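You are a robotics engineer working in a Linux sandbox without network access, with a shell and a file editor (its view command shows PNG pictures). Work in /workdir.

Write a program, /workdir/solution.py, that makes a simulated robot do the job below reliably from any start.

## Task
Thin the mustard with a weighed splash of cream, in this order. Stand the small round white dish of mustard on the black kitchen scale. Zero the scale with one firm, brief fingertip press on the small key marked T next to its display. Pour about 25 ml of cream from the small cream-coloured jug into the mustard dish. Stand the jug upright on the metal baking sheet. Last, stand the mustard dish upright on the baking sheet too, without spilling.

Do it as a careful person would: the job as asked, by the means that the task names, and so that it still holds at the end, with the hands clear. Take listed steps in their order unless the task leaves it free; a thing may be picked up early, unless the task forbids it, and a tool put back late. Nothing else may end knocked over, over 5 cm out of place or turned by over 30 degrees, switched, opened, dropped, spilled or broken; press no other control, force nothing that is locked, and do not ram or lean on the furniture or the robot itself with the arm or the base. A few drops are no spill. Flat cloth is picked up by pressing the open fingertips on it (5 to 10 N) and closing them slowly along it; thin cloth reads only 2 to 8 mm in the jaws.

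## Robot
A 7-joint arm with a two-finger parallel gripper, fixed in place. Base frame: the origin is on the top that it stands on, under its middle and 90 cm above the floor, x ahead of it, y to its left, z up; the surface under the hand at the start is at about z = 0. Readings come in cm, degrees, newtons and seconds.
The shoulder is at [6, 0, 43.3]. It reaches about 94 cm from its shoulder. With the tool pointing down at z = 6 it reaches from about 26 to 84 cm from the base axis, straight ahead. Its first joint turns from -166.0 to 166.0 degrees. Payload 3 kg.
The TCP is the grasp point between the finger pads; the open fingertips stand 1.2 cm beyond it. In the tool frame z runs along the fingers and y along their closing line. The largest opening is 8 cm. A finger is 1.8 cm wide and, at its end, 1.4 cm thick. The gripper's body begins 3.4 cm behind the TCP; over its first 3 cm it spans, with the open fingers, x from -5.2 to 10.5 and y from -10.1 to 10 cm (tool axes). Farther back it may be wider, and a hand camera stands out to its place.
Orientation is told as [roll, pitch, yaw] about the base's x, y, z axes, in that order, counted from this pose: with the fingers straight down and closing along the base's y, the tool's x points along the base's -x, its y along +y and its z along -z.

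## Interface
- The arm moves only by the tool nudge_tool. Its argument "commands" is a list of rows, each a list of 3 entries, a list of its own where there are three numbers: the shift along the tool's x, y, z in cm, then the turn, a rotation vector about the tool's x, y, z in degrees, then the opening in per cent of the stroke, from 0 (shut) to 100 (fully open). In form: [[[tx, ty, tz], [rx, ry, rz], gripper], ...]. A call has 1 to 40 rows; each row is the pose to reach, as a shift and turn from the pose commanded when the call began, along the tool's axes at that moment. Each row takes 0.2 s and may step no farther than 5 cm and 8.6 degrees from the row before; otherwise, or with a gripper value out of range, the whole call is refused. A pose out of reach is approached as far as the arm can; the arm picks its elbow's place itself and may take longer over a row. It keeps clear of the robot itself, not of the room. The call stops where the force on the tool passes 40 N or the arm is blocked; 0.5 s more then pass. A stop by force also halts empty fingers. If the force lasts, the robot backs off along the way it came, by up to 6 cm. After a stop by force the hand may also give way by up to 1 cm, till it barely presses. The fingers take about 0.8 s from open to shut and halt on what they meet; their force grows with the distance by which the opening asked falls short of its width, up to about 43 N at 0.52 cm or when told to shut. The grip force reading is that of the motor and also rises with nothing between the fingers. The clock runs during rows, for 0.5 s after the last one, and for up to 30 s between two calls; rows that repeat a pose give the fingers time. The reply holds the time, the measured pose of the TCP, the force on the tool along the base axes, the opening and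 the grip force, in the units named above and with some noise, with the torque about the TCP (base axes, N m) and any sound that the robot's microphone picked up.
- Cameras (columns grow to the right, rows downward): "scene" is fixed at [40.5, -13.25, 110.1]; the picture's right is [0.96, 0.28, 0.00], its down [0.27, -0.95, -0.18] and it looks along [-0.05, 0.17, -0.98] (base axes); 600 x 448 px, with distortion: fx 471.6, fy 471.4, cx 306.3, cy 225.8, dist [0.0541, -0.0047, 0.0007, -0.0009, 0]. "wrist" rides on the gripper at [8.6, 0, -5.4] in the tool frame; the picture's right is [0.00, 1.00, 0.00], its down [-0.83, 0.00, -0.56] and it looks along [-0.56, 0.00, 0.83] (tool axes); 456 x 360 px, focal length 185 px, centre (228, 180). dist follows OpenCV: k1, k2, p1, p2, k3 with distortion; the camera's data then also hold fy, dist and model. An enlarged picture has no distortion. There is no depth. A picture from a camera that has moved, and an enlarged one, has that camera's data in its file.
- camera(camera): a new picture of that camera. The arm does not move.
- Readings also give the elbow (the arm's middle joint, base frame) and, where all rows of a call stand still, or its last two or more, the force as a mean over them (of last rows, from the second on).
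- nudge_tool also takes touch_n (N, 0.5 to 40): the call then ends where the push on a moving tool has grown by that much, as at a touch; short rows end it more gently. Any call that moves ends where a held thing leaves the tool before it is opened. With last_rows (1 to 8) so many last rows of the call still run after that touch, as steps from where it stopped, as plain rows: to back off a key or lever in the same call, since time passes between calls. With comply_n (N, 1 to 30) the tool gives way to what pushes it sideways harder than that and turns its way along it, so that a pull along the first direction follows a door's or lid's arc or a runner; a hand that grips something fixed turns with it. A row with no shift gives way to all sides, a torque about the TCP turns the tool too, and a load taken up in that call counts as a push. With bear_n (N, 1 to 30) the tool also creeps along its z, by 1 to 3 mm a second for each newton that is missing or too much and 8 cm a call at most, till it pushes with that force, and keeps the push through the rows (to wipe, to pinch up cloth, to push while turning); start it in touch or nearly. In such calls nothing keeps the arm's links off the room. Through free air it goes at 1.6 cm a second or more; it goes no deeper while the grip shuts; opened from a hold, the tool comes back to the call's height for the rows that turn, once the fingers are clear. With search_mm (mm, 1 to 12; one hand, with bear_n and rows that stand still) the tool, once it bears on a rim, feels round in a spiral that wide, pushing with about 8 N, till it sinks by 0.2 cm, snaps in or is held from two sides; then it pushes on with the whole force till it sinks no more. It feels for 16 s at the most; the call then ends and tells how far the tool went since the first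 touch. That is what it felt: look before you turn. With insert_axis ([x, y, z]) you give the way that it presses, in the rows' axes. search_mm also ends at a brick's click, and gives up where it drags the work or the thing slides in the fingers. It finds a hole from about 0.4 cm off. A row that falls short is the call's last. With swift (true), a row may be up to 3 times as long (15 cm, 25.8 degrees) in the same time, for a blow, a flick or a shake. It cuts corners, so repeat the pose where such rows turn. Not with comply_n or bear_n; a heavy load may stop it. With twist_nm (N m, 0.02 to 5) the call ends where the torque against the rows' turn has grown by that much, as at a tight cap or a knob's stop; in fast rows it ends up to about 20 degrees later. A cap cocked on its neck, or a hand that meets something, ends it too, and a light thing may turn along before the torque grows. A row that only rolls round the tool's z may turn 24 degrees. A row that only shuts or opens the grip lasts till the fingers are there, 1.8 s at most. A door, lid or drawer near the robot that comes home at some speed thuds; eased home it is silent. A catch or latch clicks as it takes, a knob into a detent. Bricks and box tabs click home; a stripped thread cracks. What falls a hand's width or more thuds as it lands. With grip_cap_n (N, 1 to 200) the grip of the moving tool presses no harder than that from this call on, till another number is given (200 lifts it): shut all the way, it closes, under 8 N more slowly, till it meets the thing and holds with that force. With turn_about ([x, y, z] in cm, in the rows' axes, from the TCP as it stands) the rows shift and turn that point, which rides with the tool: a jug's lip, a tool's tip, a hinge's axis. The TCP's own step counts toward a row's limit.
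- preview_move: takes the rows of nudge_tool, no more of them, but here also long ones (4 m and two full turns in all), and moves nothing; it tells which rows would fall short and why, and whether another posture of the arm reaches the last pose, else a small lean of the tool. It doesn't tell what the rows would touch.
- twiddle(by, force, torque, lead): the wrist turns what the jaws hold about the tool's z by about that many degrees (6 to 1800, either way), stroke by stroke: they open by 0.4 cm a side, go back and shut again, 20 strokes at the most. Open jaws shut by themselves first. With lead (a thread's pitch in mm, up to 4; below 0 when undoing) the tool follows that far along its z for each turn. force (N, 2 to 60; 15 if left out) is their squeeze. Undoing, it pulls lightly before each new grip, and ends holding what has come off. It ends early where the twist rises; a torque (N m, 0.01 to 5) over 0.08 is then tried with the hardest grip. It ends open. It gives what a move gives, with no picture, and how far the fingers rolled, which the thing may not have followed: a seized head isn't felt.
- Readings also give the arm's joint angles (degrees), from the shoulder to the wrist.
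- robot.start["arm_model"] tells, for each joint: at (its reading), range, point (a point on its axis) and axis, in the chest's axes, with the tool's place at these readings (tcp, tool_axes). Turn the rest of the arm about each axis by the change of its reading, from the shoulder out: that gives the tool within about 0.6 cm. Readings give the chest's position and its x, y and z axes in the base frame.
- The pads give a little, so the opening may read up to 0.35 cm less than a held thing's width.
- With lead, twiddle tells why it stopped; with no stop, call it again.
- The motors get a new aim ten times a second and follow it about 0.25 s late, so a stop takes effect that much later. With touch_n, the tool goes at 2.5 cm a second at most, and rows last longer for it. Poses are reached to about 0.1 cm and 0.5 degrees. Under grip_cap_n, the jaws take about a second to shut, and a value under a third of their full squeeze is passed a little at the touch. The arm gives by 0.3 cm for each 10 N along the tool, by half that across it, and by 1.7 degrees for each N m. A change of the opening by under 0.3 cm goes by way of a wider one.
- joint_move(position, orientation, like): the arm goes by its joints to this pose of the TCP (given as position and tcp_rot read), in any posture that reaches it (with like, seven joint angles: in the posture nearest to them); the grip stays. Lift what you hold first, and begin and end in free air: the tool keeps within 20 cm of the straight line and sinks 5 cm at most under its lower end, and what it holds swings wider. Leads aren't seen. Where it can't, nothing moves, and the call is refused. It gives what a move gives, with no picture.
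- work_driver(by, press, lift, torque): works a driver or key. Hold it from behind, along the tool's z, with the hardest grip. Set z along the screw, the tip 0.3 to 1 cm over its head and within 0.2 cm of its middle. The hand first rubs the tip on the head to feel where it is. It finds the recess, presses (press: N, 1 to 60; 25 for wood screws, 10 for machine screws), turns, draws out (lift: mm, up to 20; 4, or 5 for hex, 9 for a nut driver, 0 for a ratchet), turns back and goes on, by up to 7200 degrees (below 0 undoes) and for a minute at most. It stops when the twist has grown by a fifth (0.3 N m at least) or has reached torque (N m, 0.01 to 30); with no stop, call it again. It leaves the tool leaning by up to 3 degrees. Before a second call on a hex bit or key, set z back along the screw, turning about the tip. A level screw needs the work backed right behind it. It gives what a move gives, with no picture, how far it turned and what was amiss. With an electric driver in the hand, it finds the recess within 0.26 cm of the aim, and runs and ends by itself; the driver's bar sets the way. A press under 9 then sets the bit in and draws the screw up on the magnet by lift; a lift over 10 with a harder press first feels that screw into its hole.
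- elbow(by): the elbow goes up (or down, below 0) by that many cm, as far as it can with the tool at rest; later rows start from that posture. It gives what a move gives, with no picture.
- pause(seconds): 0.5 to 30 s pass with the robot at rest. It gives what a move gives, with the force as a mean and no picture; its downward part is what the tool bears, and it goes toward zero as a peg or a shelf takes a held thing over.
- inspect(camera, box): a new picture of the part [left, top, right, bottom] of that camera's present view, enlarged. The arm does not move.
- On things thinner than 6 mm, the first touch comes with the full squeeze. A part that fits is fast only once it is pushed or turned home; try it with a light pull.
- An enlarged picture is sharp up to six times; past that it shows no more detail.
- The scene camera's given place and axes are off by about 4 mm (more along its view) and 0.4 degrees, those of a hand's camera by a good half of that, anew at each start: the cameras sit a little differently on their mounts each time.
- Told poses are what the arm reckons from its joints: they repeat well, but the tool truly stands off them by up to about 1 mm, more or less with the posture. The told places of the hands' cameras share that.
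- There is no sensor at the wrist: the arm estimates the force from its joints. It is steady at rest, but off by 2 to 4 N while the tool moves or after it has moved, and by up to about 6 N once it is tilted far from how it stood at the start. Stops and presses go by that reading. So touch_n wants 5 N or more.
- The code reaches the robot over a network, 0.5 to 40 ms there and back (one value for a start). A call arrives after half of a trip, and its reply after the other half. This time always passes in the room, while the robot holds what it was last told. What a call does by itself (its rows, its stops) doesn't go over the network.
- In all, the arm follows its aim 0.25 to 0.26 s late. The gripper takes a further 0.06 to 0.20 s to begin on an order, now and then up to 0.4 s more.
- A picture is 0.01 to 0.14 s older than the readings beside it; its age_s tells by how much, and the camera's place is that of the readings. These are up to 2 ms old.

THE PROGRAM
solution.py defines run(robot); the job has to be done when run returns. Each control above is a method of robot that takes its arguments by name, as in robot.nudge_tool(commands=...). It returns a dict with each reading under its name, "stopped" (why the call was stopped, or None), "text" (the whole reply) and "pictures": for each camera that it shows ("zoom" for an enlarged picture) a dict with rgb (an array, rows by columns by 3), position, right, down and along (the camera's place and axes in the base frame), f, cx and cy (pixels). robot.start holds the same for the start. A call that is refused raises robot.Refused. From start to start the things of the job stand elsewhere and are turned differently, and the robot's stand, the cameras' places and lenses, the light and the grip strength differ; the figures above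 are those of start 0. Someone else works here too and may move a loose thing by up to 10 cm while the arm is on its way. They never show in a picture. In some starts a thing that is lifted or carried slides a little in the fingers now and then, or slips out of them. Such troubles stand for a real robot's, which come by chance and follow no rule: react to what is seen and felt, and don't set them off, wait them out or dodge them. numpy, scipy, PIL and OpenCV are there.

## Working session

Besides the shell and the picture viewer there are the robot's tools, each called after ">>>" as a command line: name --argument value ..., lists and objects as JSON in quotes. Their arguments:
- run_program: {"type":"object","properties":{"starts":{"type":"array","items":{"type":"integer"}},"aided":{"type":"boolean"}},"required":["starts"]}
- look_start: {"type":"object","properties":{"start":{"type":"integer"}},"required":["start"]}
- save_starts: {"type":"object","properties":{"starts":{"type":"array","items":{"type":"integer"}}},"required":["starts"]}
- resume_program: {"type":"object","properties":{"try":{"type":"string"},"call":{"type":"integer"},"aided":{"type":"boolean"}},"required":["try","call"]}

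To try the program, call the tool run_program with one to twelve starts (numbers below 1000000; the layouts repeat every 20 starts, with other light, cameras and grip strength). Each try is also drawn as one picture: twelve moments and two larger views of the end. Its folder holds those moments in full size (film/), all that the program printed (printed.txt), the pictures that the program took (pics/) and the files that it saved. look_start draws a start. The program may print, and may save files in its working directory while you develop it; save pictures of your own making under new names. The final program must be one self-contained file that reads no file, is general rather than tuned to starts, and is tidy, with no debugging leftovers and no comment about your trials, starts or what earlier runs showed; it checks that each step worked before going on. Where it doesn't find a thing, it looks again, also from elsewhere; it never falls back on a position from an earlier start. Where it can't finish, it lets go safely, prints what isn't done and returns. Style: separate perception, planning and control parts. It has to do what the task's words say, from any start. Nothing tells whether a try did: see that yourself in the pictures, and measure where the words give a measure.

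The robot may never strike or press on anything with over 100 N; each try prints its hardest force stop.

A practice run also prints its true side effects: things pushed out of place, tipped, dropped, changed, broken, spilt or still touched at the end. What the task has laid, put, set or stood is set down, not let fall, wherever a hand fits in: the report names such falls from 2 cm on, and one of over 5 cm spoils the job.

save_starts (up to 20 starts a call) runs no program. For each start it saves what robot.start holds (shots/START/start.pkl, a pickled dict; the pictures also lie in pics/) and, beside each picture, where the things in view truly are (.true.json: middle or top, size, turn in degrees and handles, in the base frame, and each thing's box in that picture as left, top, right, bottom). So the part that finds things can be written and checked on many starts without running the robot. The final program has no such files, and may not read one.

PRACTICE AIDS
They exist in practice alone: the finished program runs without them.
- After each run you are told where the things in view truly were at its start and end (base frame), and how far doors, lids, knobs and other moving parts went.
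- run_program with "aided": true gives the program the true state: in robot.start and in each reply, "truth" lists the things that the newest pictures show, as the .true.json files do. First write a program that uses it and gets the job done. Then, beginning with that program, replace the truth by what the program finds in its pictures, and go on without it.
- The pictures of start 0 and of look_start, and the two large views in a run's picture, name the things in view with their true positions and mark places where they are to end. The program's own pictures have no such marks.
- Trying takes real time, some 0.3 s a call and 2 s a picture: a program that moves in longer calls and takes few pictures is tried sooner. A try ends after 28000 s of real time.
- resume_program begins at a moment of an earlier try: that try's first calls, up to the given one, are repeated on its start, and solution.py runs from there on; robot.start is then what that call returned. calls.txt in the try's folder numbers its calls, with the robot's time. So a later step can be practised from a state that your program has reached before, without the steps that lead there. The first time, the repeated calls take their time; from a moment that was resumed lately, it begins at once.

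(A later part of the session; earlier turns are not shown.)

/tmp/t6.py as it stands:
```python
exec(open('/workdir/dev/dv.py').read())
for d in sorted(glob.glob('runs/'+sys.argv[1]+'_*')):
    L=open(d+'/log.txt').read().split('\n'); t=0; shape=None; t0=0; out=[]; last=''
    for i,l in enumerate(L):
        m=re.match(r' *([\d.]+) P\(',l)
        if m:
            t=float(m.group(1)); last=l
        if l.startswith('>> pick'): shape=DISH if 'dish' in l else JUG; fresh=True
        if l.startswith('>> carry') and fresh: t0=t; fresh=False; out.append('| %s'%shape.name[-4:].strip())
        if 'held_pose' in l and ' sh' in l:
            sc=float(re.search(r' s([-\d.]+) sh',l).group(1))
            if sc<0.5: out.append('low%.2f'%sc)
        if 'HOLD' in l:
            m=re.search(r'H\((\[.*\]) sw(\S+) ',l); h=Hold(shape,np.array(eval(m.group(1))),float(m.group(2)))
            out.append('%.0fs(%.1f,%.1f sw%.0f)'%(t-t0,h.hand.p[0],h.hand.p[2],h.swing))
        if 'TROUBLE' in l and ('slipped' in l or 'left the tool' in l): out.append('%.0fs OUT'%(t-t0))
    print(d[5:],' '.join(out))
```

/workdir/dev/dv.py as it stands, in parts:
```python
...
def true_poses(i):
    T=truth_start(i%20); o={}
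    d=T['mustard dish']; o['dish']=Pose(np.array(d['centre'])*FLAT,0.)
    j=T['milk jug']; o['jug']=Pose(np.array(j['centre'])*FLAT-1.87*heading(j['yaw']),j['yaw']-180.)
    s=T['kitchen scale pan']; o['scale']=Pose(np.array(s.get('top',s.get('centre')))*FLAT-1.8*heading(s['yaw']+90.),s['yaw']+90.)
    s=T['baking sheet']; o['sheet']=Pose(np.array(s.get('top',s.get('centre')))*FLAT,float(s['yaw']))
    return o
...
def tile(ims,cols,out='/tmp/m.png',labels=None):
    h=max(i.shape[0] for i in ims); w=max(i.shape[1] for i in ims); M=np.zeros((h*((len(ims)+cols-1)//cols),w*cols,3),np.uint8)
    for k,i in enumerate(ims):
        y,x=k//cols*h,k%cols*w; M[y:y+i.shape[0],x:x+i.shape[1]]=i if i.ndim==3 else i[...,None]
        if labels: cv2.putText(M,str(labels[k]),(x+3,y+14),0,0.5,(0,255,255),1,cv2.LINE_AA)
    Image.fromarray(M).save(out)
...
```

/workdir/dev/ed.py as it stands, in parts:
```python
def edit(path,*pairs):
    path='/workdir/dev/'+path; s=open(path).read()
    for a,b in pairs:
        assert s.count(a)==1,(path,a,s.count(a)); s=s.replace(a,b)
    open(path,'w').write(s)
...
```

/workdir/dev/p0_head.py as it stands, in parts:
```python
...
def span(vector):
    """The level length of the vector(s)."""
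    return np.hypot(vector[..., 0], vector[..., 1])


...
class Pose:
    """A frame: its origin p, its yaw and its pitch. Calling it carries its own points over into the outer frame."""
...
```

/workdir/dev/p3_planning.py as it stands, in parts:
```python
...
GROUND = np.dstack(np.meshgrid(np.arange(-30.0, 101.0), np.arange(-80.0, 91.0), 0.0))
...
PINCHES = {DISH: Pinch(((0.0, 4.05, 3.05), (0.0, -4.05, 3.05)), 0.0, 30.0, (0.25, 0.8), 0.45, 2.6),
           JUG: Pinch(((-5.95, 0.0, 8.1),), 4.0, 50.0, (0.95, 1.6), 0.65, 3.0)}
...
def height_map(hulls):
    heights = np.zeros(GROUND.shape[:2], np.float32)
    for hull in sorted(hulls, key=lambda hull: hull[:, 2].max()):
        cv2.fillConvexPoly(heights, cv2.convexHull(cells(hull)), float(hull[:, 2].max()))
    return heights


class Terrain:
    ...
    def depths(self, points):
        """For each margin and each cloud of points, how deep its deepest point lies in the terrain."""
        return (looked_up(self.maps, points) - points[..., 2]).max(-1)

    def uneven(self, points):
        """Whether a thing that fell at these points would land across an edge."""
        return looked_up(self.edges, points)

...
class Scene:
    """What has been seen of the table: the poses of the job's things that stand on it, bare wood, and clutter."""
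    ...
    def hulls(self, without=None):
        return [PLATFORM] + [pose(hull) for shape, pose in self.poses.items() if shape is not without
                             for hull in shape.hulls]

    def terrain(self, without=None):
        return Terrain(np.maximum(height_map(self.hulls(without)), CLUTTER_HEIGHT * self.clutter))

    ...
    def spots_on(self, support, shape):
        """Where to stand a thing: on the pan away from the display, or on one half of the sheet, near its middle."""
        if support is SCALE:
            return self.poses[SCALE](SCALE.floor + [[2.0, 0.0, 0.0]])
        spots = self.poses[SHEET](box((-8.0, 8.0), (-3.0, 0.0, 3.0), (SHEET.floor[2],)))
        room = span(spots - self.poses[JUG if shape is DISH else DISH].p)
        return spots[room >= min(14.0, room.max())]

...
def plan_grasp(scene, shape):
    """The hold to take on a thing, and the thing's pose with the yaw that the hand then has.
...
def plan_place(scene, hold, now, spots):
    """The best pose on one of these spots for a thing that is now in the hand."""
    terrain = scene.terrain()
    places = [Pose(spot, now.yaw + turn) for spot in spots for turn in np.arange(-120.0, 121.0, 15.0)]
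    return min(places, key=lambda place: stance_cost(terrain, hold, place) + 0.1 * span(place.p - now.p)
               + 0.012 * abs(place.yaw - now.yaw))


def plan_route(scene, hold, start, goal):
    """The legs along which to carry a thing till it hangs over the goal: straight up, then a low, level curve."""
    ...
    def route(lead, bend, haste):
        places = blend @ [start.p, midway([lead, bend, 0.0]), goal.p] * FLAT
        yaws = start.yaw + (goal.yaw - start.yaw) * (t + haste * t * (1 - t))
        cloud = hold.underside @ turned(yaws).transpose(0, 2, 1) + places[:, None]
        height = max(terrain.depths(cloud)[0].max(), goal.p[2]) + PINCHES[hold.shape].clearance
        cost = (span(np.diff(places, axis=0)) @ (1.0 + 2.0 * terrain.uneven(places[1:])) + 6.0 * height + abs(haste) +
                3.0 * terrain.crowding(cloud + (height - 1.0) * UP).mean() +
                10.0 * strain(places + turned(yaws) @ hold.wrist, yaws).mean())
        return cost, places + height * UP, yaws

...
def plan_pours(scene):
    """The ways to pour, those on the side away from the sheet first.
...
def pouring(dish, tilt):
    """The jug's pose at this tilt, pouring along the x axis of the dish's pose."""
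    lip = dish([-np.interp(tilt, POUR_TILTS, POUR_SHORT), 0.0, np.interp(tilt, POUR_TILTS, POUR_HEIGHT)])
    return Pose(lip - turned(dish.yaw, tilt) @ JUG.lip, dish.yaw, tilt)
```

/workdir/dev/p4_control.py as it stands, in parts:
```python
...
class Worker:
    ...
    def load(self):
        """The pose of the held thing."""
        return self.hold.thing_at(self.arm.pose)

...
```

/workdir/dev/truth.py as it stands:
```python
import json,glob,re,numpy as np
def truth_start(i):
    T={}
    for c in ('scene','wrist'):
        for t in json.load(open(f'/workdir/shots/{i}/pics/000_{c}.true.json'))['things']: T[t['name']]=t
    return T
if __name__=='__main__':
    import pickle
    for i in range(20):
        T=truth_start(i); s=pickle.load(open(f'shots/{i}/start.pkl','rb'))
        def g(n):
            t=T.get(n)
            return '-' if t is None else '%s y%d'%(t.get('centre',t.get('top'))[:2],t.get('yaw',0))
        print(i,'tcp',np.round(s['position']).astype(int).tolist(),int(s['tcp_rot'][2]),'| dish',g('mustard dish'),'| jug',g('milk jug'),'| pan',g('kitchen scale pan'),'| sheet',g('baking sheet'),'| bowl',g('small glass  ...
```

```bash
cd /workdir; for d in runs/025_*; do echo $d; grep "plan_route" $d/log.txt | sed -e 's/.*H(\[\([-0-9.]*\),.*) P(\(\[[^]]*\]\)[^P]*P(\(\[[^]]*\]\).* -> \[\[P(\[[^,]*,[^,]*, \([-0-9.]*\)\].*/   \1 \2 -> \3 h \4/'; done; cat /tmp/r1.py; grep -n "PLATFORM" dev/p1_shapes.py
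```

```text
runs/025_start100
   0.06 [52.9, 33.8, 0.0] -> [56.8, 16.7, 1.8] h 4.4
   0.09 [51.9, 35.2, 0.0] -> [56.8, 16.7, 1.8] h 4.4
   5.28 [23.4, 21.2, 0.0] -> [49.9, 30.8, 0.0] h 6.8
   5.01 [50.3, 29.8, 6.2] -> [50.0, 34.0, 0.0] h 4.8
   5.35 [50.1, 29.8, 0.0] -> [49.9, 30.8, 0.0] h 4.8
   5.35 [50.0, 27.5, 4.4] -> [56.0, -6.6, 0.4] h 4.8
   0.05 [56.8, 16.8, 1.9] -> [40.3, -9.7, 0.4] h 4.4
runs/025_start103
   0.08 [44.6, 38.4, 0.0] -> [56.8, 11.9, 1.8] h 4.4
   5.55 [20.6, 28.0, -0.1] -> [49.9, 25.9, 0.0] h 3.0
   5.55 [49.9, 22.8, 4.4] -> [47.6, -10.6, 0.4] h 4.8
   0.04 [56.9, 11.8, 1.8] -> [63.4, -13.4, 0.4] h 4.4
runs/025_start84
   0.09 [36.7, 44.5, -0.0] -> [56.7, 16.8, 1.8] h 4.4
      plan_route Scene H([5.49, -0.04, -8.47] sw4.0 L0.00) P([15.5, 43.8, -0.0] y305 p0) P([49.8, 30.8, 0.0] y0 p0) -> [6.. [11.. P([49.8, 30.8, 3.0] y0 p0)]]
   -0.1 [51.0, 25.9, 4.3] -> [56.1, -12.4, 0.4] h 7.9
   0.04 [56.8, 16.8, 1.8] -> [41.0, -9.6, 0.4] h 4.4
runs/025_start86
   0.05 [56.3, -8.9, -0.1] -> [51.7, -28.2, 1.8] h 4.4
   5.48 [25.5, 12.7, -0.1] -> [57.0, -13.5, 0.0] h 3.1
   5.56 [54.4, -15.8, 4.3] -> [35.0, -44.3, 0.4] h 4.8
   0.07 [51.8, -28.3, 1.8] -> [21.6, -35.1, 0.4] h 4.4
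runs/025_start88
   0.03 [39.5, 43.2, 0.0] -> [56.8, 16.7, 1.8] h 4.4
      plan_route Scene H([5.47, -0.03, -8.68] sw4.2 L0.24) P([16.4, 37.6, -0.2] y285 p0) P([50.1, 30.9, 0.0] y-0 p0) -> [6.. [15.. P([50.1, 30.9, 3.0] y-0 p0)]]
   5.16 [50.3, 27.4, 4.4] -> [59.3, -11.6, 0.4] h 4.8
   -0.03 [56.9, 16.6, 1.8] -> [43.4, -10.3, 0.4] h 4.4
runs/025_start89
   -0.0 [66.1, 36.9, 0.1] -> [56.7, 21.6, 1.8] h 4.4
   5.53 [28.6, 32.9, -0.2] -> [50.0, 35.8, 0.0] h 3.0
   5.53 [49.9, 32.4, 4.3] -> [60.6, -5.9, 0.4] h 4.8
   -0.04 [56.7, 21.4, 1.8] -> [44.8, -6.8, 0.4] h 4.4
runs/025_start90
   0.03 [65.9, 27.0, -0.0] -> [56.6, 11.7, 1.8] h 4.4
   5.44 [14.3, 29.4, 0.0] -> [49.9, 25.9, 0.0] h 3.0
   -0.5 [51.1, 20.7, 4.4] -> [56.1, -17.5, 0.4] h 7.9
   0.08 [56.7, 11.6, 1.8] -> [40.2, -11.5, 0.4] h 4.4
runs/025_start93
   0.04 [64.1, -7.5, -0.1] -> [55.4, -24.9, 1.8] h 4.4
   5.52 [47.9, 5.5, -0.1] -> [60.7, -10.1, 0.0] h 3.0
   2.41 [58.2, -13.6, 4.0] -> [38.6, -41.1, 0.4] h 4.8
   0.04 [55.5, -24.9, 1.7] -> [23.0, -34.0, 0.4] h 4.4
runs/025_start94
   0.02 [22.3, 44.6, -0.1] -> [42.2, 37.6, 1.8] h 4.4
   0.07 [24.0, 45.2, -0.1] -> [42.2, 37.6, 1.8] h 4.4
   5.39 [9.5, 34.5, -0.1] -> [27.6, 43.0, 0.0] h 3.1
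   5.39 [29.7, 40.5, 4.4] -> [58.3, 21.1, 0.4] h 4.8
   0.07 [42.3, 37.6, 1.8] -> [49.3, 7.6, 0.4] h 4.4
runs/025_start95
   0.03 [51.4, 35.5, 0.0] -> [56.5, 16.9, 1.8] h 4.4
   5.32 [28.0, 26.2, 0.0] -> [49.7, 30.9, 0.0] h 3.0
   5.32 [49.6, 27.9, 4.3] -> [55.8, -6.3, 0.4] h 4.8
   0.0 [56.5, 17.0, 1.9] -> [40.1, -9.5, 0.4] h 4.4
runs/025_start97
   0.11 [53.6, 8.7, -0.0] -> [55.8, -24.5, 1.8] h 4.4
   5.21 [46.4, -4.4, 0.0] -> [60.9, -9.9, 0.0] h 3.0
   4.78 [58.9, -12.2, 4.4] -> [39.2, -40.7, 0.4] h 4.8
   0.09 [56.1, -24.6, 1.8] -> [27.6, -29.7, 0.4] h 4.4
runs/025_start98
   0.07 [53.8, 38.3, -0.1] -> [56.7, 21.9, 1.8] h 4.4
   5.48 [41.2, 41.9, 0.0] -> [49.9, 35.9, 0.0] h 3.0
   5.26 [49.9, 32.8, 4.3] -> [56.1, -1.4, 0.4] h 7.9
   0.13 [57.0, 21.9, 1.8] -> [41.1, -4.6, 0.4] h 4.4
exec(open('/workdir/dev/dv.py').read())
ims=[];lab=[]
for d in sorted(glob.glob('/workdir/runs/021_start*'))[::1]+['/workdir/runs/016_start57','/workdir/runs/016_start58','/workdir/runs/016_start26']:
    n=int(d.split('start')[1]); T=true_poses(n); maps=pickle.load(open(d+'/state.pkl','rb'))['maps']
    sc=Scene(); sc.poses={SCALE:T['scale'],SHEET:T['sheet'],DISH:T['dish'],JUG:T['jug']}; sc.bare,sc.clutter=maps[2][0],maps[2][1]
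    R=[]
    def go(shape,goalf,start=None):
        if start is None: hold,pose=plan_grasp(sc,shape); del sc.poses[shape]
        else: hold,pose=start
        goal=goalf(hold,pose); legs=plan_route(sc,hold,pose,goal); P=np.array([p.p for l in legs for p in l]); t=sc.terrain()
        R.append((P,span(np.diff(P,axis=0))@t.uneven(P[1:]),goal.yaw-pose.yaw)); return hold,goal
    h,g=go(DISH,lambda h,p:plan_place(sc,h,p,sc.spots_on(SCALE,DISH))); sc.poses[DISH]=g
    w,yaw=plan_pours(sc)[0]
    h,g=go(JUG,lambda h,p:w)
    now=pouring(Pose(sc.poses[DISH].p,yaw),0.0)
    h,g=go(JUG,lambda h,p:plan_place(sc,h,p,sc.spots_on(SHEET,JUG)),(h,now)); sc.poses[JUG]=g
    H=np.maximum(height_map(sc.hulls()),6*sc.clutter)
    go(DISH,lambda h,p:plan_place(sc,h,p,sc.spots_on(SHEET,DISH)))
    im=cv2.cvtColor(cv2.resize(np.clip(40+np.sqrt(H)*65,0,255).astype(np.uint8),None,fx=4,fy=4,interpolation=0),cv2.COLOR_GRAY2RGB)
    for (P,e,t),c in zip(R,((255,255,0),(255,0,0),(0,160,255),(0,255,0))):
        cv2.polylines(im,[((P[:,:2]-GROUND[0,0,:2]+0.5)*4).astype(np.int32)],False,c,2)
    c=((T['scale'].p[:2]-GROUND[0,0,:2])*4).astype(int)
    ims.append(im[max(c[1]-160,0):c[1]+150,c[0]-190:c[0]+100][::-1]); lab.append(n)
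    print(n,' | '.join('z%.1f len%.0f edge%.0f turn%.0f'%(P[0,2],span(np.diff(P,axis=0)).sum(),e,t) for P,e,t in R))
tile(ims,5,labels=lab)
185:PLATFORM = box((-19.5, 15.3), (-12.5, 22.2), (0.0, 10.0))
```

```bash
cd /workdir; cat dev/p1_shapes.py; cat dev/debug.py
```

```text
# ---------------------------------------------------------------------------------------------------------------------
# Shapes. Each thing's frame has its origin in the middle of its foot, with z up.
# An outline is an array of short strokes, each a pair of points.
# ---------------------------------------------------------------------------------------------------------------------

ROUND = np.linspace(0.0, 360.0, 49)


def ring(radius, z):
    """A closed level curve; radius is one number, or one for each angle of ROUND."""
    return heading(ROUND) * np.reshape(radius, (-1, 1)) + z * UP


def dense(corners, step):
    """The line through these corners, as points about one step apart."""
    corners = np.asarray(corners, float)
    run = np.r_[0.0, np.cumsum(np.linalg.norm(np.diff(corners, axis=0), axis=1))]
    at = np.linspace(0.0, run[-1], int(run[-1] / step) + 2)
    return np.stack([np.interp(at, run, column) for column in corners.T], -1)


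def oblong(length, width, corner, z, step):
    """A closed level oblong with round corners, running anticlockwise."""
    middles = np.array([(1, 1, 0), (-1, 1, 0), (-1, -1, 0), (1, -1, 0)]) * [length / 2 - corner, width / 2 - corner, 0]
    arcs = [middle + heading(np.linspace(0.0, 90.0, 7) + 90.0 * k) * corner for k, middle in enumerate(middles)]
    return dense(np.vstack(arcs + [arcs[0][:1]]), step) + z * UP


def box(xs, ys, zs):
    return np.array(list(product(xs, ys, zs)), float)


def strokes(*curves):
    return np.vstack([np.stack([curve[:-1], curve[1:]], 1) for curve in curves])


def tube(line, axis, across, along):
    """The surface round a flat curve; axis is the normal of its plane, across and along are the two half widths."""
    sideways = np.cross(np.gradient(line, axis=0), axis)
    sideways /= np.linalg.norm(sideways, axis=1, keepdims=True)
    cosine, sine, _ = heading(np.arange(-15.0, 390.0, 30.0)).T[..., None]
    return line[:, None] + across * cosine * sideways[:, None] + along * sine * axis


def contour(surface, eye):
    """The strokes along which a surface (a grid of points) turns away from an eye."""
    normals = np.cross(np.gradient(surface, axis=0), np.gradient(surface, axis=1))
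    facing = (normals * (eye - surface)).sum(-1) / np.linalg.norm(normals, axis=-1)
    grid = np.dstack([surface, facing])
    a, b, c, d = (part.reshape(-1, 4) for part in (grid[:-1, :-1], grid[1:, :-1], grid[1:, 1:], grid[:-1, 1:]))
    starts = np.stack([a, b, c, d], 1)
    ends = np.roll(starts, 1, axis=1)
    crossed = (starts[..., 3] > 0) != (ends[..., 3] > 0)
    crossed &= crossed.sum(1, keepdims=True) == 2
    start, end = starts[crossed], ends[crossed]
    return (start + (end - start) * start[:, 3:] / (start[:, 3:] - end[:, 3:]))[:, :3].reshape(-1, 2, 3)


class Vessel:
    """A hollow round body: pairs of height and outer radius, a rounded rim, and perhaps a spout along x."""
    yaws, place_doubt, least_score = [0.0], 0.3, 0.48

    def __init__(self, profile, wall, spout=0.0):
        self.zs, self.radii = dense(profile, 0.3).T
        flare = spout * np.exp(-(wrap(ROUND) / 19.5) ** 2)
        top, radius = profile[-1]
        self.body = np.array([ring(r + flare * np.clip(1 - (top - z) / 2.2, 0, 1) ** 1.5, z)
                              for z, r in zip(self.zs, self.radii)])
        self.bead = tube(ring(radius - wall / 2 + flare, top), UP, wall / 2, wall / 2)
        self.rim = strokes(ring(radius, top), ring(radius - wall, top))
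        self.parts = [self.body]

    def outline(self, eye):
        pairs = np.vstack([contour(part, eye) for part in self.parts])
        middles = pairs.mean(1)
        toward = (eye - middles) / np.linalg.norm(eye - middles, axis=1, keepdims=True)
        rays = middles[:, None] + toward[:, None] * np.arange(0.4, 11.0, 0.4)[:, None]
        hidden = span(rays) < np.interp(rays[..., 2], self.zs, self.radii, left=0.0, right=0.0) - 0.06
        bead = contour(self.bead, eye)
        return np.vstack([bead[bead[..., 2].mean(1) > self.zs[-1] - 0.05], pairs[~hidden.any(1)]])


class Dish(Vessel):
    name, height, least_close_score = "mustard dish", 3.1, 0.65
    turns, yaw_doubt, swings = [0.0], 0.0, [-7.0, 7.0]

    def __init__(self):
        super().__init__([(0.0, 2.6), (0.02, 3.6), (0.3, 4.0), (0.9, 4.26), (2.92, 4.28)], 0.4)
        self.hulls = [np.vstack([ring(4.3, 3.1), ring(4.0, 0.0)])]
        self.underside = ring(4.3, 0.0)[::4]


class Jug(Vessel):
    """Its x axis runs from the handle to the spout."""
    name, height, least_close_score = "jug", 10.0, 0.5
    turns, yaw_doubt, swings = np.arange(0.0, 360.0, 2.0), 3.0, [-14.0, -7.0, 7.0, 14.0, 21.0, 28.0, 36.0, 44.0]
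    lip = np.array([3.8, 0.0, 9.9])

    def __init__(self):
        super().__init__([(0.0, 2.0), (0.02, 2.8), (1.0, 3.16), (2.2, 3.53), (3.3, 3.77), (4.5, 3.71), (6.0, 3.39),
                          (7.3, 3.08), (8.5, 3.04), (9.93, 3.13)], 0.32, 0.8)
        bow = [(3.2, 8.47), (4.5, 8.82), (5.3, 8.7), (6.33, 8.28), (6.97, 7.33), (7.2, 6.3), (6.9, 5.35), (6.17, 4.32),
               (5.4, 3.47), (3.77, 2.6)]
        self.parts.append(tube(dense([(-r, 0.0, z) for r, z in bow], 0.5), heading(90.0), 0.47, 0.65))
        self.hulls = [np.vstack([ring(3.85, 10.0), ring(3.85, 0.0)]), box((-7.8, -3.0), (-0.7, 0.7), (2.3, 9.2))]
        self.underside = np.vstack([ring(3.85, 0.0)[::4], [(-5.5, 0.0, 2.5), (-7.7, 0.0, 4.5)]])


class Display:
    """The scale's window, in the scale's frame."""
    middle, size = np.array([-8.6, 0.0, 1.8]), (2.44, 6.04)

    def __init__(self):
        self.edges = strokes(oblong(*self.size, 0.01, 0.0, 0.35) + self.middle)

    def outline(self, eye):
        return self.edges


class Scale:
    """Its x axis runs from the display to the far end. Its floor is the weighing pan."""
    name, height, least_score, least_close_score = "scale", 1.8, 0.58, 0.5
    yaws, turns, place_doubt, yaw_doubt = np.arange(0.0, 360.0, 4.0), [0.0], 0.4, 1.5
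    floor, floor_size = np.array([1.8, 0.0, 1.8]), np.array([14.0, 14.6])
    key = np.array([-8.6, -5.5, 2.1])
    display = Display()

    def __init__(self):
        self.top = strokes(oblong(22.0, 16.7, 1.2, 1.8, 1.0))
        self.rim = np.vstack([self.top, self.display.edges])
        self.hulls = [box((-11.0, 11.0), (-8.35, 8.35), (0.0, 1.8))]

    def outline(self, eye):
        facing = np.cross(self.top[:, 1] - self.top[:, 0], eye - self.top[:, 0])[:, 2] < 0
        return np.vstack([self.top - 1.5 * UP * facing[:, None, None], self.display.edges])


class Sheet:
    """Its x axis runs along its length."""
    name, height, least_score, least_close_score = "baking sheet", 1.8, 0.56, 0.3
    yaws, turns, place_doubt, yaw_doubt = np.arange(0.0, 180.0, 2.0), [0.0], 0.7, 1.5
    floor, floor_size = np.array([0.0, 0.0, 0.4]), np.array([35.5, 23.5])

    def __init__(self):
        self.rim = strokes(oblong(39.0, 27.0, 2.5, 1.7, 1.2))
        walls = [box((18.0, 19.5), (-13.5, 13.5), (0.0, 1.8)), box((-19.5, 19.5), (12.0, 13.5), (0.0, 1.8))]
        self.hulls = [box((-19.5, 19.5), (-13.5, 13.5), (0.0, 0.4))] + walls + [wall * [-1, -1, 1] for wall in walls]

    def outline(self, eye):
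        return np.vstack([self.rim, strokes(oblong(*self.floor_size, 1.0, self.floor[2], 1.2))])


class Hand:
    """The gripper at some opening. Its origin is the TCP; x points away from the camera and z up the fingers."""
    camera, camera_lean = np.array([-8.57, 0.0, 5.47]), 34.2
    tip = 1.2                          # how far the fingers reach
    pivot = np.array([0.2, 0.0, 0.4])  # the point about which a held thing swings
    underside = np.vstack([box((-1.0, 1.0), (-2.7, 0.0, 2.7), (-1.8,)),
                           box(np.linspace(-10.5, 5.2, 7), np.linspace(-10.1, 10.1, 9), (2.4,))])

    def __init__(self, opening):
        pad = box((-0.88, 0.88), (0.05, 1.46), (-1.0, 0.66))
        shank = np.vstack([box((-1.05, 1.05), (0.76, 1.48), (0.6,)), box((-1.05, 1.05), (1.74, 2.53), (2.2,))])
        root = box((-1.05, 1.05), (1.2, 2.54), (2.2, 3.6))
        lines = [[(-0.88, 0.08, -0.98), (-0.88, 1.45, -0.98), (-0.88, 1.45, 0.48)],
                 [(-0.88, 0.94, -0.98), (-0.88, 0.94, 0.48)],
                 [(-1.05, 1.48, 0.66), (-1.05, 2.53, 2.21), (-1.05, 2.53, 3.1)],
                 [(-1.05, 0.79, 0.77), (-1.05, 1.76, 2.23)],
                 [(0.88, 0.1, 0.52), (0.88, 0.78, 0.52), (1.05, 1.62, 1.92)]]

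        def both(parts):
            return [(part + [0.0, opening / 2, 0.0]) * [1, side, 1] for part in parts for side in (1, -1)]

        self.hulls = both([pad, shank, root]) + [box((-2.0, 3.0), (-10.0, 10.0), (3.58, 6.0))]
        palm = dense([(-2.0, -2.0, 3.58), (-2.0, 2.0, 3.58)], 0.12)
        self.edges = strokes(palm, *both([dense(line, 0.12) for line in lines]))

    def outline(self, eye):
        return self.edges


THINGS = SCALE, SHEET, DISH, JUG = Scale(), Sheet(), Dish(), Jug()
PLATFORM = box((-19.5, 15.3), (-12.5, 22.2), (0.0, 10.0))
SHOULDER = np.array([6.0, 0.0, 0.0])


# ---- development logging (not part of the final program)
import functools, time as _time, pickle as _pickle
_LOG = None
def _log(*a):
    global _LOG
    if _LOG is None: _LOG = open("log.txt", "w")
    print(*a, file=_LOG, flush=True)
def _s(x):
    if isinstance(x, Pose): return "P(%s y%.0f p%.0f)" % (np.round(x.p, 1).tolist(), x.yaw, x.pitch)
    if isinstance(x, Match): return "M(%s s%.2f sh%.2f)" % (_s(x.pose), x.score, x.share)
    if isinstance(x, Hold): return "H(%s sw%.1f L%.2f)" % (np.round(x.foot, 2).tolist(), x.swing, x.looseness)
    if isinstance(x, View): return "view"
    if hasattr(x, "name"): return x.name
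    if isinstance(x, np.ndarray): return str(np.round(x, 2).tolist()) if x.size < 5 else "array%s" % (x.shape,)
    if isinstance(x, (list, tuple)): return "[" + " ".join(map(_s, x)) + "]" if len(x) < 6 else "[%d.. %s]" % (len(x), _s(x[-1]))
    if isinstance(x, float): return "%.2f" % x
    return type(x).__name__ if isinstance(x, (Scene, Worker, Arm, dict)) else str(x)
def _wrap(f, before=False):
    @functools.wraps(f)
    def g(*a, **k):
        if before: _log(">>", f.__name__, *map(_s, a[1:]))
        try: r = f(*a, **k)
        except (Trouble, DeadEnd) as e:
            if not getattr(e, "told", 0): _log("!! TROUBLE", f.__name__, e); print("trouble:", f.__name__, str(e)[:100])
            e.told = 1; raise
        except Exception as e:
            if not getattr(e, "told", 0): _log("!! ERROR", f.__name__, repr(e)); print("error:", f.__name__, repr(e)[:200])
            e.told = 1; raise
        if not before: _log("     ", f.__name__, *map(_s, a), "->", _s(r))
        return r
    return g
for _n in "locate close_pose perched_pose still_there gripped_pose held_pose read_display camera_offset plan_grasp plan_place plan_route".split(): globals()[_n] = _wrap(globals()[_n])
for _c, _ns in ((Worker, "survey observe approach pick carry set_down release stand_on free_hand weigh"), (Job, "dish_to_scale zero_scale pour_cream meter jug_to_sheet dish_to_sheet")):
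    for _n in _ns.split(): setattr(_c, _n, _wrap(getattr(_c, _n), True))
_best_of = best_of
def best_of(ms):
    m = _best_of(ms)
    if m: _log("        best %.2f" % m.score)
    return m
_fit = fit; _SC = []
def fit(*a, **k):
    m = _fit(*a, **k); _SC.append(m.score); return m
_hp = held_pose
def held_pose(*a):
    _SC.clear(); r = _hp(*a); _log("        held_pose best s%.2f sh" % max(_SC)); return r
_take = Arm.take
def _take2(self, r):
    _take(self, r)
    _log("%6.1f" % r["time"], _s(self.pose), "w%.2f g%.0f" % (self.width, r["grip_force"]), "q", np.round(self.joints).astype(int).tolist(), "F", np.round(r["contact_force"]).astype(int).tolist(), (r.get("stopped") or "")[:70], r.get("heard", ""))
Arm.take = _take2
_view_of = Camera.view_of; _N = [0]; _STATE = []
def _view_of2(self, picture, hulls=()):
    v = _view_of(self, picture, hulls); _log("   pic", _N[0]); _N[0] += 1
    _STATE.append(dict(hand=(self.arm.pose.p, self.arm.pose.yaw, self.arm.pose.pitch), width=self.arm.width, offset=self.offset, hulls=list(hulls)))
    return v
Camera.view_of = _view_of2
_ch = Worker.check_hold
def _ch2(self):
    h = self.hold; _ch(self)
    if np.abs(self.hold.foot - h.foot).max() > 1e-6 or self.hold.unseen: _log("   HOLD", _s(self.hold))
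Worker.check_hold = _ch2
_nc = Scene.note_cover; _MAPS = []
def _nc2(self, *a):
    _nc(self, *a); _MAPS.append((self.bare.copy(), self.clutter.copy(), height_map(self.hulls()).astype(np.float16)))
Scene.note_cover = _nc2
_run = run
def run(robot):
    t = _time.process_time()
    try: _run(robot)
    finally:
        _pickle.dump(dict(state=_STATE, maps=_MAPS), open("state.pkl", "wb")); _log("cpu %.0f" % (_time.process_time() - t))
```

```bash
cd /workdir; cat dev/dv.py; cat dev/build.sh; python3 /tmp/t6.py 025 2>&1 | tail -40
```

```text
import sys,json,glob,re,time,numpy as np,cv2
from PIL import Image
sys.path.insert(0,'/workdir/dev')
from vis import load
from truth import truth_start
for f in sorted(glob.glob('/workdir/dev/p[0-9]_*.py')): exec(compile(open(f).read(),f,'exec'))
def true_poses(i):
    T=truth_start(i%20); o={}
    d=T['mustard dish']; o['dish']=Pose(np.array(d['centre'])*FLAT,0.)
    j=T['milk jug']; o['jug']=Pose(np.array(j['centre'])*FLAT-1.87*heading(j['yaw']),j['yaw']-180.)
    s=T['kitchen scale pan']; o['scale']=Pose(np.array(s.get('top',s.get('centre')))*FLAT-1.8*heading(s['yaw']+90.),s['yaw']+90.)
    s=T['baking sheet']; o['sheet']=Pose(np.array(s.get('top',s.get('centre')))*FLAT,float(s['yaw']))
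    return o
def draw(im,v,pairs,s,col=(0,255,0)):
    for a,b in (v.pixels(pairs)+0.5)*s-0.5:
        m=(a+b)/2; a=m+(a-m)*0.6; b=m+(b-m)*0.6
        if np.abs(m).max()<1e4: cv2.line(im,tuple(np.round(a*16).astype(int).tolist()),tuple(np.round(b*16).astype(int).tolist()),col,1,cv2.LINE_AA,4)
def show(v,items,s=2,crop=True,size=None,mask=False,pad=15):
    rgb=v.rgb*(0.6+0.4*v.clear[...,None]) if mask else v.rgb
    if crop:
        P=np.vstack([v.pixels(pose(sh.outline(pose.own(v.eye)))).reshape(-1,2) for sh,pose in items]); lo=np.maximum(P.min(0)-pad,0); hi=np.minimum(P.max(0)+pad,v.rgb.shape[1::-1])
        if size: s=size/max(hi-lo)
    im=cv2.resize(np.clip(rgb,0,255).astype(np.uint8),None,fx=s,fy=s,interpolation=cv2.INTER_CUBIC)
    for sh,pose in items: draw(im,v,pose(sh.outline(pose.own(v.eye))),s)
    if crop: lo=(lo*s).astype(int); hi=(hi*s).astype(int); im=im[lo[1]:hi[1],lo[0]:hi[0]]
    return im
def tile(ims,cols,out='/tmp/m.png',labels=None):
    h=max(i.shape[0] for i in ims); w=max(i.shape[1] for i in ims); M=np.zeros((h*((len(ims)+cols-1)//cols),w*cols,3),np.uint8)
    for k,i in enumerate(ims):
        y,x=k//cols*h,k%cols*w; M[y:y+i.shape[0],x:x+i.shape[1]]=i if i.ndim==3 else i[...,None]
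        if labels: cv2.putText(M,str(labels[k]),(x+3,y+14),0,0.5,(0,255,255),1,cv2.LINE_AA)
    Image.fromarray(M).save(out)
def corrected(pic,e):
    p=dict(pic); A=np.array([pic['right'],pic['down'],pic['along']]); p['position']=pic['position']+np.array(e[:3])@A
    B=Rotation.from_rotvec(e[3:6],degrees=True).as_matrix().T@A; p['right'],p['down'],p['along']=B; return p
def tool_of(pic):
    "tool origin and axes (columns) from a wrist picture's camera"
    r,d,a=pic['right'],pic['down'],pic['along']; s,c=np.sin(np.radians(34.25)),np.cos(np.radians(34.25))
    x=-c*d-s*a; z=-s*d+c*a; R=np.stack([x,r,z],1); return pic['position']-R@np.array([8.57,0,-5.46]),R
def tool_pose(pic):
    p,R=tool_of(pic); x=-R[:,0]; y=R[:,1]; yaw=np.degrees(np.arctan2(-y[0],y[1])); return Pose(p,yaw,np.degrees(np.arctan2(-x[2],x@heading(yaw))))
def wview(f,off,w,extra=()):
    pic=load(f); t=tool_pose(pic); return View(pic,t.axes@off,[t(h) for h in Hand(w).hulls]+list(extra)),t
RUNS={int(d.split('start')[1]):d for d in glob.glob('/workdir/runs/008_start*')}
def run_events(d):
    "for each wrist picture of a logged run: (file, last log line before it)"
    calls={int(l.split()[0]):float(l.split()[1]) for l in open(d+'/calls.txt') if l[0].isdigit()}
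    lines=[l for l in open(d+'/log.txt')]; out=[]; 
    cams=[(n,t) for n,t in calls.items() if [l for l in open(d+'/calls.txt') if l.startswith('%d '%n)][0].split()[3] in('camera','inspect')]
    fs=sorted(glob.glob(d+'/pics/*.json')); fs=[f for f in fs if '/000_' not in f]
    assert len(fs)==len(cams),(len(fs),len(cams))
    for f,(n,t) in zip(fs,cams):
        l=[l for l in lines if float(l[:5])<=t+0.06][-1]; out.append((f[:-5],l))
    return out
import pickle
def rfiles(d): return [f[:-5] for f in sorted(glob.glob(d+'/pics/*.json')) if 'scene' not in f]
def rview(d,k,extra=()):
    S=pickle.load(open(d+'/state.pkl','rb'))['state'][k]; h=Pose(*S['hand'])
    return View(load(rfiles(d)[k]),h.axes@S['offset'],[h(x) for x in Hand(S['width']).hulls]+S['hulls']+list(extra)),h
def rlog(d,pat):
    "(picture number, line) for log lines matching pat"
    k=None; out=[]
    for l in open(d+'/log.txt'):
        if l.startswith('   pic'): k=int(l.split()[1])
        elif re.search(pat,l): out.append((k,l.rstrip()))
    return out
def poses_in(l): return [Pose(np.array(eval(a)),float(b),float(c)) for a,b,c in re.findall(r'P\((\[[^\]]*\]) y(\S+) p([^)]+)\)',l)]
#!/bin/bash
cd /workdir; cat dev/p0_head.py dev/p1_shapes.py dev/p2_perception.py dev/p3_planning.py dev/p4_control.py > solution.py
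[ "$1" = final ] || cat dev/debug.py >> solution.py
python3 -c "import ast;ast.parse(open('/workdir/solution.py').read())" && wc -l solution.py
025_start100 | dish 3s OUT | dish | jug 8s(-5.8,8.1 sw6) | jug | dish
025_start103 | dish | jug | dish
025_start84 | dish | jug 2s(-5.6,7.8 sw36) 96s(-5.5,7.5 sw49) 100s(-5.6,7.5 sw47) | dish
025_start86 | dish | jug 28s(-6.3,8.4 sw5) | dish
025_start88 | dish | jug 33s(-5.9,8.0 sw5) | dish
025_start89 | dish | jug | dish
025_start90 | dish | jug 2s(-5.5,7.8 sw38) 95s(-5.4,7.6 sw52) 99s(-5.4,7.7 sw47) | dish
025_start93 | dish | jug 10s(-6.1,8.1 sw19) 18s(-6.2,8.1 sw24) 86s(-6.2,8.3 sw26) | dish
025_start94 | dish 3s OUT | dish | jug | dish 4s(-0.1,3.6 sw-0)
025_start95 | dish | jug | dish
025_start97 | dish | jug 12s(-5.8,8.1 sw7) | dish
025_start98 | dish | jug 14s(-6.1,8.1 sw6) | dish
```

View /workdir/runs/025_start84/film.png

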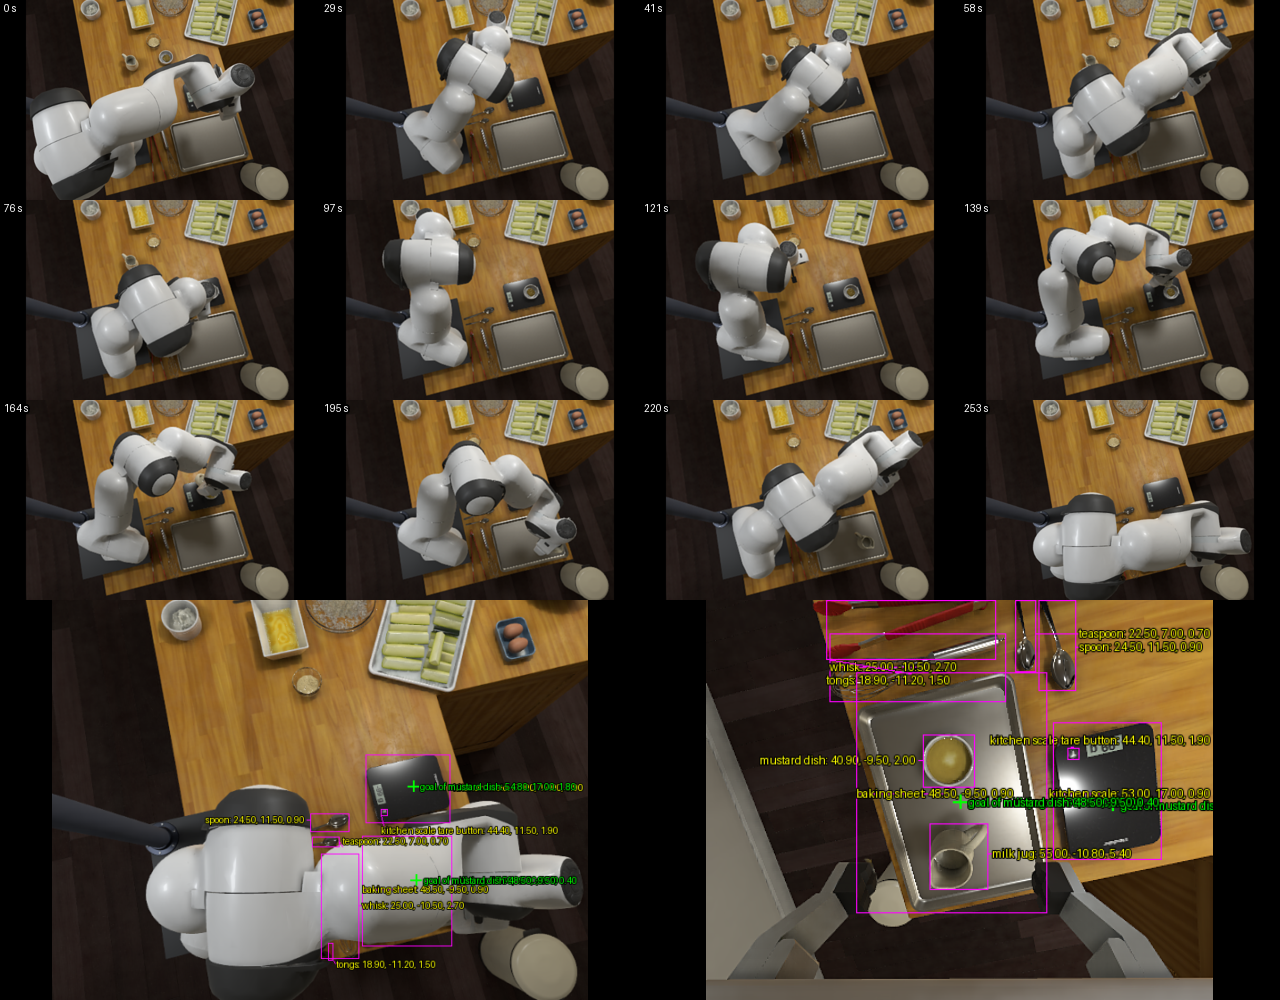

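```bash
cd /workdir; cp dev/p3_planning.py /tmp/p3_v7.py
cat > /tmp/r2.py <<'E'
import sys
exec(open('/workdir/dev/dv.py').read())
ims=[];lab=[]
ds=sorted(glob.glob('/workdir/runs/025_start*'))+['/workdir/runs/021_start%d'%n for n in (61,62,65,67,71)]
for d in ds:
    n=int(d.split('start')[1]); T=true_poses(n); maps=pickle.load(open(d+'/state.pkl','rb'))['maps']
    sc=Scene(); sc.poses={SCALE:T['scale'],SHEET:T['sheet'],DISH:T['dish'],JUG:T['jug']}; sc.bare,sc.clutter=maps[2][0],maps[2][1]
    R=[]
    def go(shape,goalf,start=None):
        if start is None: hold,pose=plan_grasp(sc,shape); del sc.poses[shape]
        else: hold,pose=start
        goal=goalf(hold,pose); legs=plan_route(sc,hold,pose,goal); P=np.array([p.p for l in legs for p in l]); t=sc.terrain()
        R.append((P,span(np.diff(P,axis=0))@t.uneven(P[1:]),goal.yaw-pose.yaw)); return hold,goal
    h,g=go(DISH,lambda h,p:plan_place(sc,h,p,sc.spots_on(SCALE,DISH))); sc.poses[DISH]=g
    w,yaw=plan_pours(sc)[0]
    h,g=go(JUG,lambda h,p:w)
    now=pouring(Pose(sc.poses[DISH].p,yaw),0.0)
    h,g=go(JUG,lambda h,p:plan_place(sc,h,p,sc.spots_on(SHEET,JUG)),(h,now)); sc.poses[JUG]=g
    H=np.maximum(height_map(sc.hulls()),6*sc.clutter)
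    go(DISH,lambda h,p:plan_place(sc,h,p,sc.spots_on(SHEET,DISH)))
    im=cv2.cvtColor(cv2.resize(np.clip(40+np.sqrt(H)*65,0,255).astype(np.uint8),None,fx=3,fy=3,interpolation=0),cv2.COLOR_GRAY2RGB)
    for (P,e,t),c in zip(R,((255,255,0),(255,0,0),(0,160,255),(0,255,0))):
        cv2.polylines(im,[((P[:,:2]-GROUND[0,0,:2]+0.5)*3).astype(np.int32)],False,c,2)
    c=((T['scale'].p[:2]-GROUND[0,0,:2])*3).astype(int)
    ims.append(im[max(c[1]-120,0):c[1]+112,c[0]-142:c[0]+75][::-1]); lab.append(n)
    print(n,' | '.join('z%.1f len%.0f edge%.0f turn%.0f'%(P[:,2].max(),span(np.diff(P,axis=0)).sum(),e,t) for P,e,t in R))
tile(ims,6,labels=lab)
E
python3 /tmp/r2.py; awk 'length>120' dev/p*.py
```

```text
100 z4.4 len18 edge6 turn0 | z6.8 len30 edge0 turn29 | z4.8 len41 edge19 turn0 | z4.4 len35 edge14 turn-15
103 z4.4 len30 edge6 turn0 | z3.0 len29 edge0 turn-187 | z4.8 len34 edge16 turn0 | z4.4 len35 edge16 turn-45
84 z4.4 len35 edge6 turn0 | z3.0 len37 edge0 turn-305 | z4.8 len41 edge19 turn0 | z4.4 len35 edge14 turn-15
86 z4.4 len22 edge6 turn0 | z3.2 len42 edge0 turn27 | z4.8 len38 edge16 turn0 | z4.4 len35 edge12 turn0
88 z4.4 len33 edge6 turn0 | z3.0 len34 edge0 turn-286 | z4.8 len50 edge19 turn0 | z4.4 len34 edge14 turn0
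89 z4.4 len18 edge7 turn0 | z3.2 len23 edge0 turn-76 | z4.8 len49 edge20 turn0 | z4.4 len37 edge13 turn0
90 z4.4 len17 edge7 turn0 | z3.0 len37 edge0 turn42 | z4.8 len41 edge18 turn0 | z4.4 len33 edge12 turn-30
93 z4.4 len20 edge6 turn0 | z3.0 len20 edge0 turn-93 | z4.8 len41 edge17 turn15 | z4.4 len32 edge13 turn-30
94 z4.4 len23 edge5 turn0 | z3.2 len20 edge0 turn25 | z4.8 len41 edge16 turn0 | z4.4 len35 edge12 turn0
95 z4.4 len21 edge6 turn0 | z3.0 len24 edge0 turn-228 | z4.8 len41 edge19 turn0 | z4.4 len35 edge14 turn-15
97 z4.4 len37 edge6 turn-60 | z3.0 len20 edge0 turn15 | z4.8 len41 edge17 turn15 | z4.4 len32 edge13 turn-30
98 z4.4 len17 edge6 turn0 | z3.0 len10 edge0 turn43 | z4.8 len41 edge18 turn0 | z4.4 len33 edge12 turn-30
61 z4.4 len34 edge5 turn0 | z3.2 len36 edge0 turn-6 | z4.8 len41 edge19 turn0 | z4.4 len35 edge14 turn-15
62 z4.4 len19 edge6 turn0 | z3.2 len38 edge0 turn-98 | z4.8 len41 edge18 turn0 | z4.4 len33 edge12 turn-30
65 z4.4 len18 edge6 turn0 | z3.0 len13 edge0 turn46 | z4.8 len41 edge19 turn0 | z4.4 len35 edge14 turn-15
67 z4.4 len15 edge6 turn0 | z3.0 len20 edge0 turn26 | z4.8 len38 edge18 turn0 | z4.4 len28 edge13 turn-90
71 z4.4 len18 edge6 turn0 | z3.0 len31 edge0 turn-80 | z4.8 len41 edge18 turn0 | z4.4 len33 edge12 turn-30
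..+####+.. ...+##+... ..+####+.. ..+####+.. .....###+. .########. ..+####+.. +########+ ..+####+.. ..+####+.. ...........
.+######+. .+####+... .+######+. .#######+. ....+###+. .#####+++. .+######+. +########+ .###++###. .+######+. ...........
.###..+##. .##+##+... +##+..+##. +##+..+##. ...+####+. .##+...... .##+..+#+. ......+##. .##+..+##+ .##+..+##. ....++.....
.##+...##+ .+..##+... .++...+##. .++...+##. ...##+##+. .##+...... +##....... .....+##+. .##+..+##+ +##....##+ ..+####+##+
.##+...##+ ....##+... ......+##. ......###. ..+#+.##+. .##+++++.. +##.+++... .....##+.. .##+..+##. +##....##+ ..###++###+
+##+...##+ ....##+... .....+##+. ...+###+.. ..##..##+. .#######+. +#######+. ....+##... ..######.. .##+..+##+ .+##+..+##+
+##+...##+ ....##+... ....+##+.. ...+###+.. .##+..##+. .##+++###+ +###++###. ....##+... .+######+. .###++###+ .+##....##+
+##+...##+ ....##+... ...+##+... ....++###. +#+...##+. ......+##+ +##+..+##+ ...+##.... .##+..+##+ ..####+##+ .+##....##+
.##+...##+ ....##+... ..###+.... ......+##+ ####+####+ .......##+ +##....##+ ...###.... +##....##+ ...++..##+ .+##....##+
.##+..+##. ....##+... .+##+..... +##....##+ ########## +++....##+ +##+..+##+ ...##+.... +##....##+ ......+##. .+##....##+
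.+##+.###. ...+##+... +###+++++. +##+++###+ ......##+. +##+..+##. .###++###. ..+##+.... +##+..+##+ .##+..##+. .+##+..+##+
..######+. +########+ +########+ .+######+. ......##+. .+######+. .+######+. ..+##..... .+######+. .+######.. ..+####+##+
...+##+... .+++++++++ ++++++++++ ..+###++.. ......+++. ..++##++.. ...+##++.. ..+#+..... ..++##++.. ..++##+... ...++++.##+
.......... .......... .......... .......... .......... .......... .......... .......... .......... .......... ........##+
.......... .......... .......... .......... .......... .......... .......... .......... .......... .......... ..##+..+##.
.......... .......... .......... .......... .......... .......... .......... .......... .......... .......... ..+######+.
.......... .......... .......... .......... .......... .......... .......... .......... .......... .......... ....++++...
```

View /tmp/m.png

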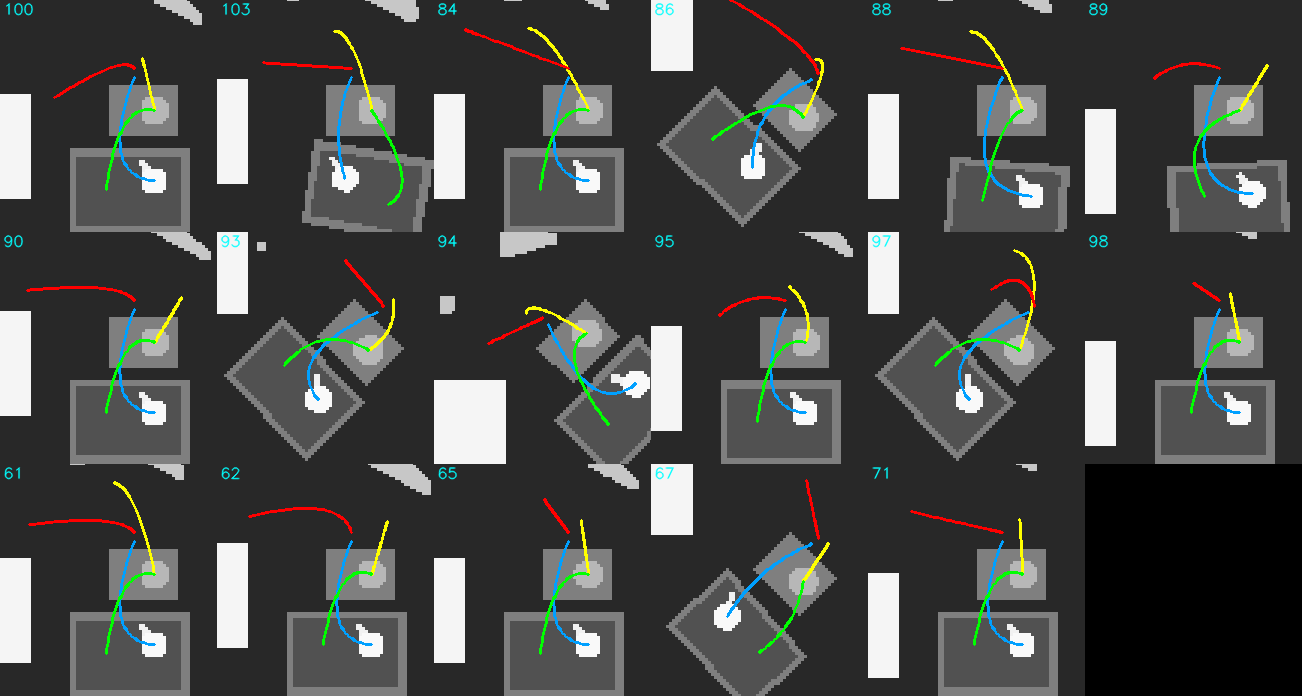

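```bash
cd /workdir; python3 - <<'E'
exec(open('/workdir/dev/ed.py').read())
edit('p3_planning.py',
("""        height = max(terrain.depths(cloud)[0].max(), goal.p[2]) + PINCHES[hold.shape].clearance
""",
"""        under_way = (span(places - start.p) > 1.5) | (t == 1.0)
        height = max(terrain.depths(cloud[under_way])[0].max(), goal.p[2]) + PINCHES[hold.shape].clearance
"""))
E
python3 /tmp/r2.py | cut -c1-70; cat dev/ed.py; awk 'length>120 && !/^[.+# ]*$/' dev/p*.py
```

```text
100 z4.4 len18 edge6 turn0 | z3.2 len30 edge0 turn29 | z4.8 len41 edge
103 z4.4 len30 edge6 turn0 | z3.0 len29 edge0 turn-187 | z4.8 len34 ed
84 z4.4 len35 edge6 turn0 | z3.0 len37 edge0 turn-305 | z4.8 len41 edg
86 z4.4 len22 edge6 turn0 | z3.2 len42 edge0 turn27 | z4.8 len38 edge1
88 z4.4 len33 edge6 turn0 | z3.0 len34 edge0 turn-286 | z4.8 len50 edg
89 z4.4 len18 edge7 turn0 | z3.2 len23 edge0 turn-76 | z4.8 len49 edge
90 z4.4 len17 edge7 turn0 | z3.0 len37 edge0 turn42 | z4.8 len41 edge1
93 z4.4 len20 edge6 turn0 | z3.0 len20 edge0 turn-93 | z4.8 len41 edge
94 z4.4 len23 edge5 turn0 | z3.2 len20 edge0 turn25 | z4.8 len41 edge1
95 z4.4 len21 edge6 turn0 | z3.0 len24 edge0 turn-228 | z4.8 len41 edg
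97 z4.4 len37 edge6 turn-60 | z3.0 len20 edge0 turn15 | z4.8 len41 edg
98 z4.4 len17 edge6 turn0 | z3.0 len10 edge0 turn43 | z4.8 len41 edge1
61 z4.4 len34 edge5 turn0 | z3.2 len36 edge0 turn-6 | z4.8 len41 edge1
62 z4.4 len19 edge6 turn0 | z3.2 len38 edge0 turn-98 | z4.8 len41 edge
65 z4.4 len18 edge6 turn0 | z3.0 len13 edge0 turn46 | z4.8 len41 edge1
67 z4.4 len15 edge6 turn0 | z3.0 len20 edge0 turn26 | z4.8 len38 edge1
71 z4.4 len18 edge6 turn0 | z3.0 len31 edge0 turn-80 | z4.8 len41 edge
def edit(path,*pairs):
    path='/workdir/dev/'+path; s=open(path).read()
    for a,b in pairs:
        assert s.count(a)==1,(path,a,s.count(a)); s=s.replace(a,b)
    open(path,'w').write(s)
def between(path,a,b,new):
    path='/workdir/dev/'+path; s=open(path).read(); i=s.index(a); j=s.index(b,i) if b else len(s)
    open(path,'w').write(s[:i]+new+s[j:])
```

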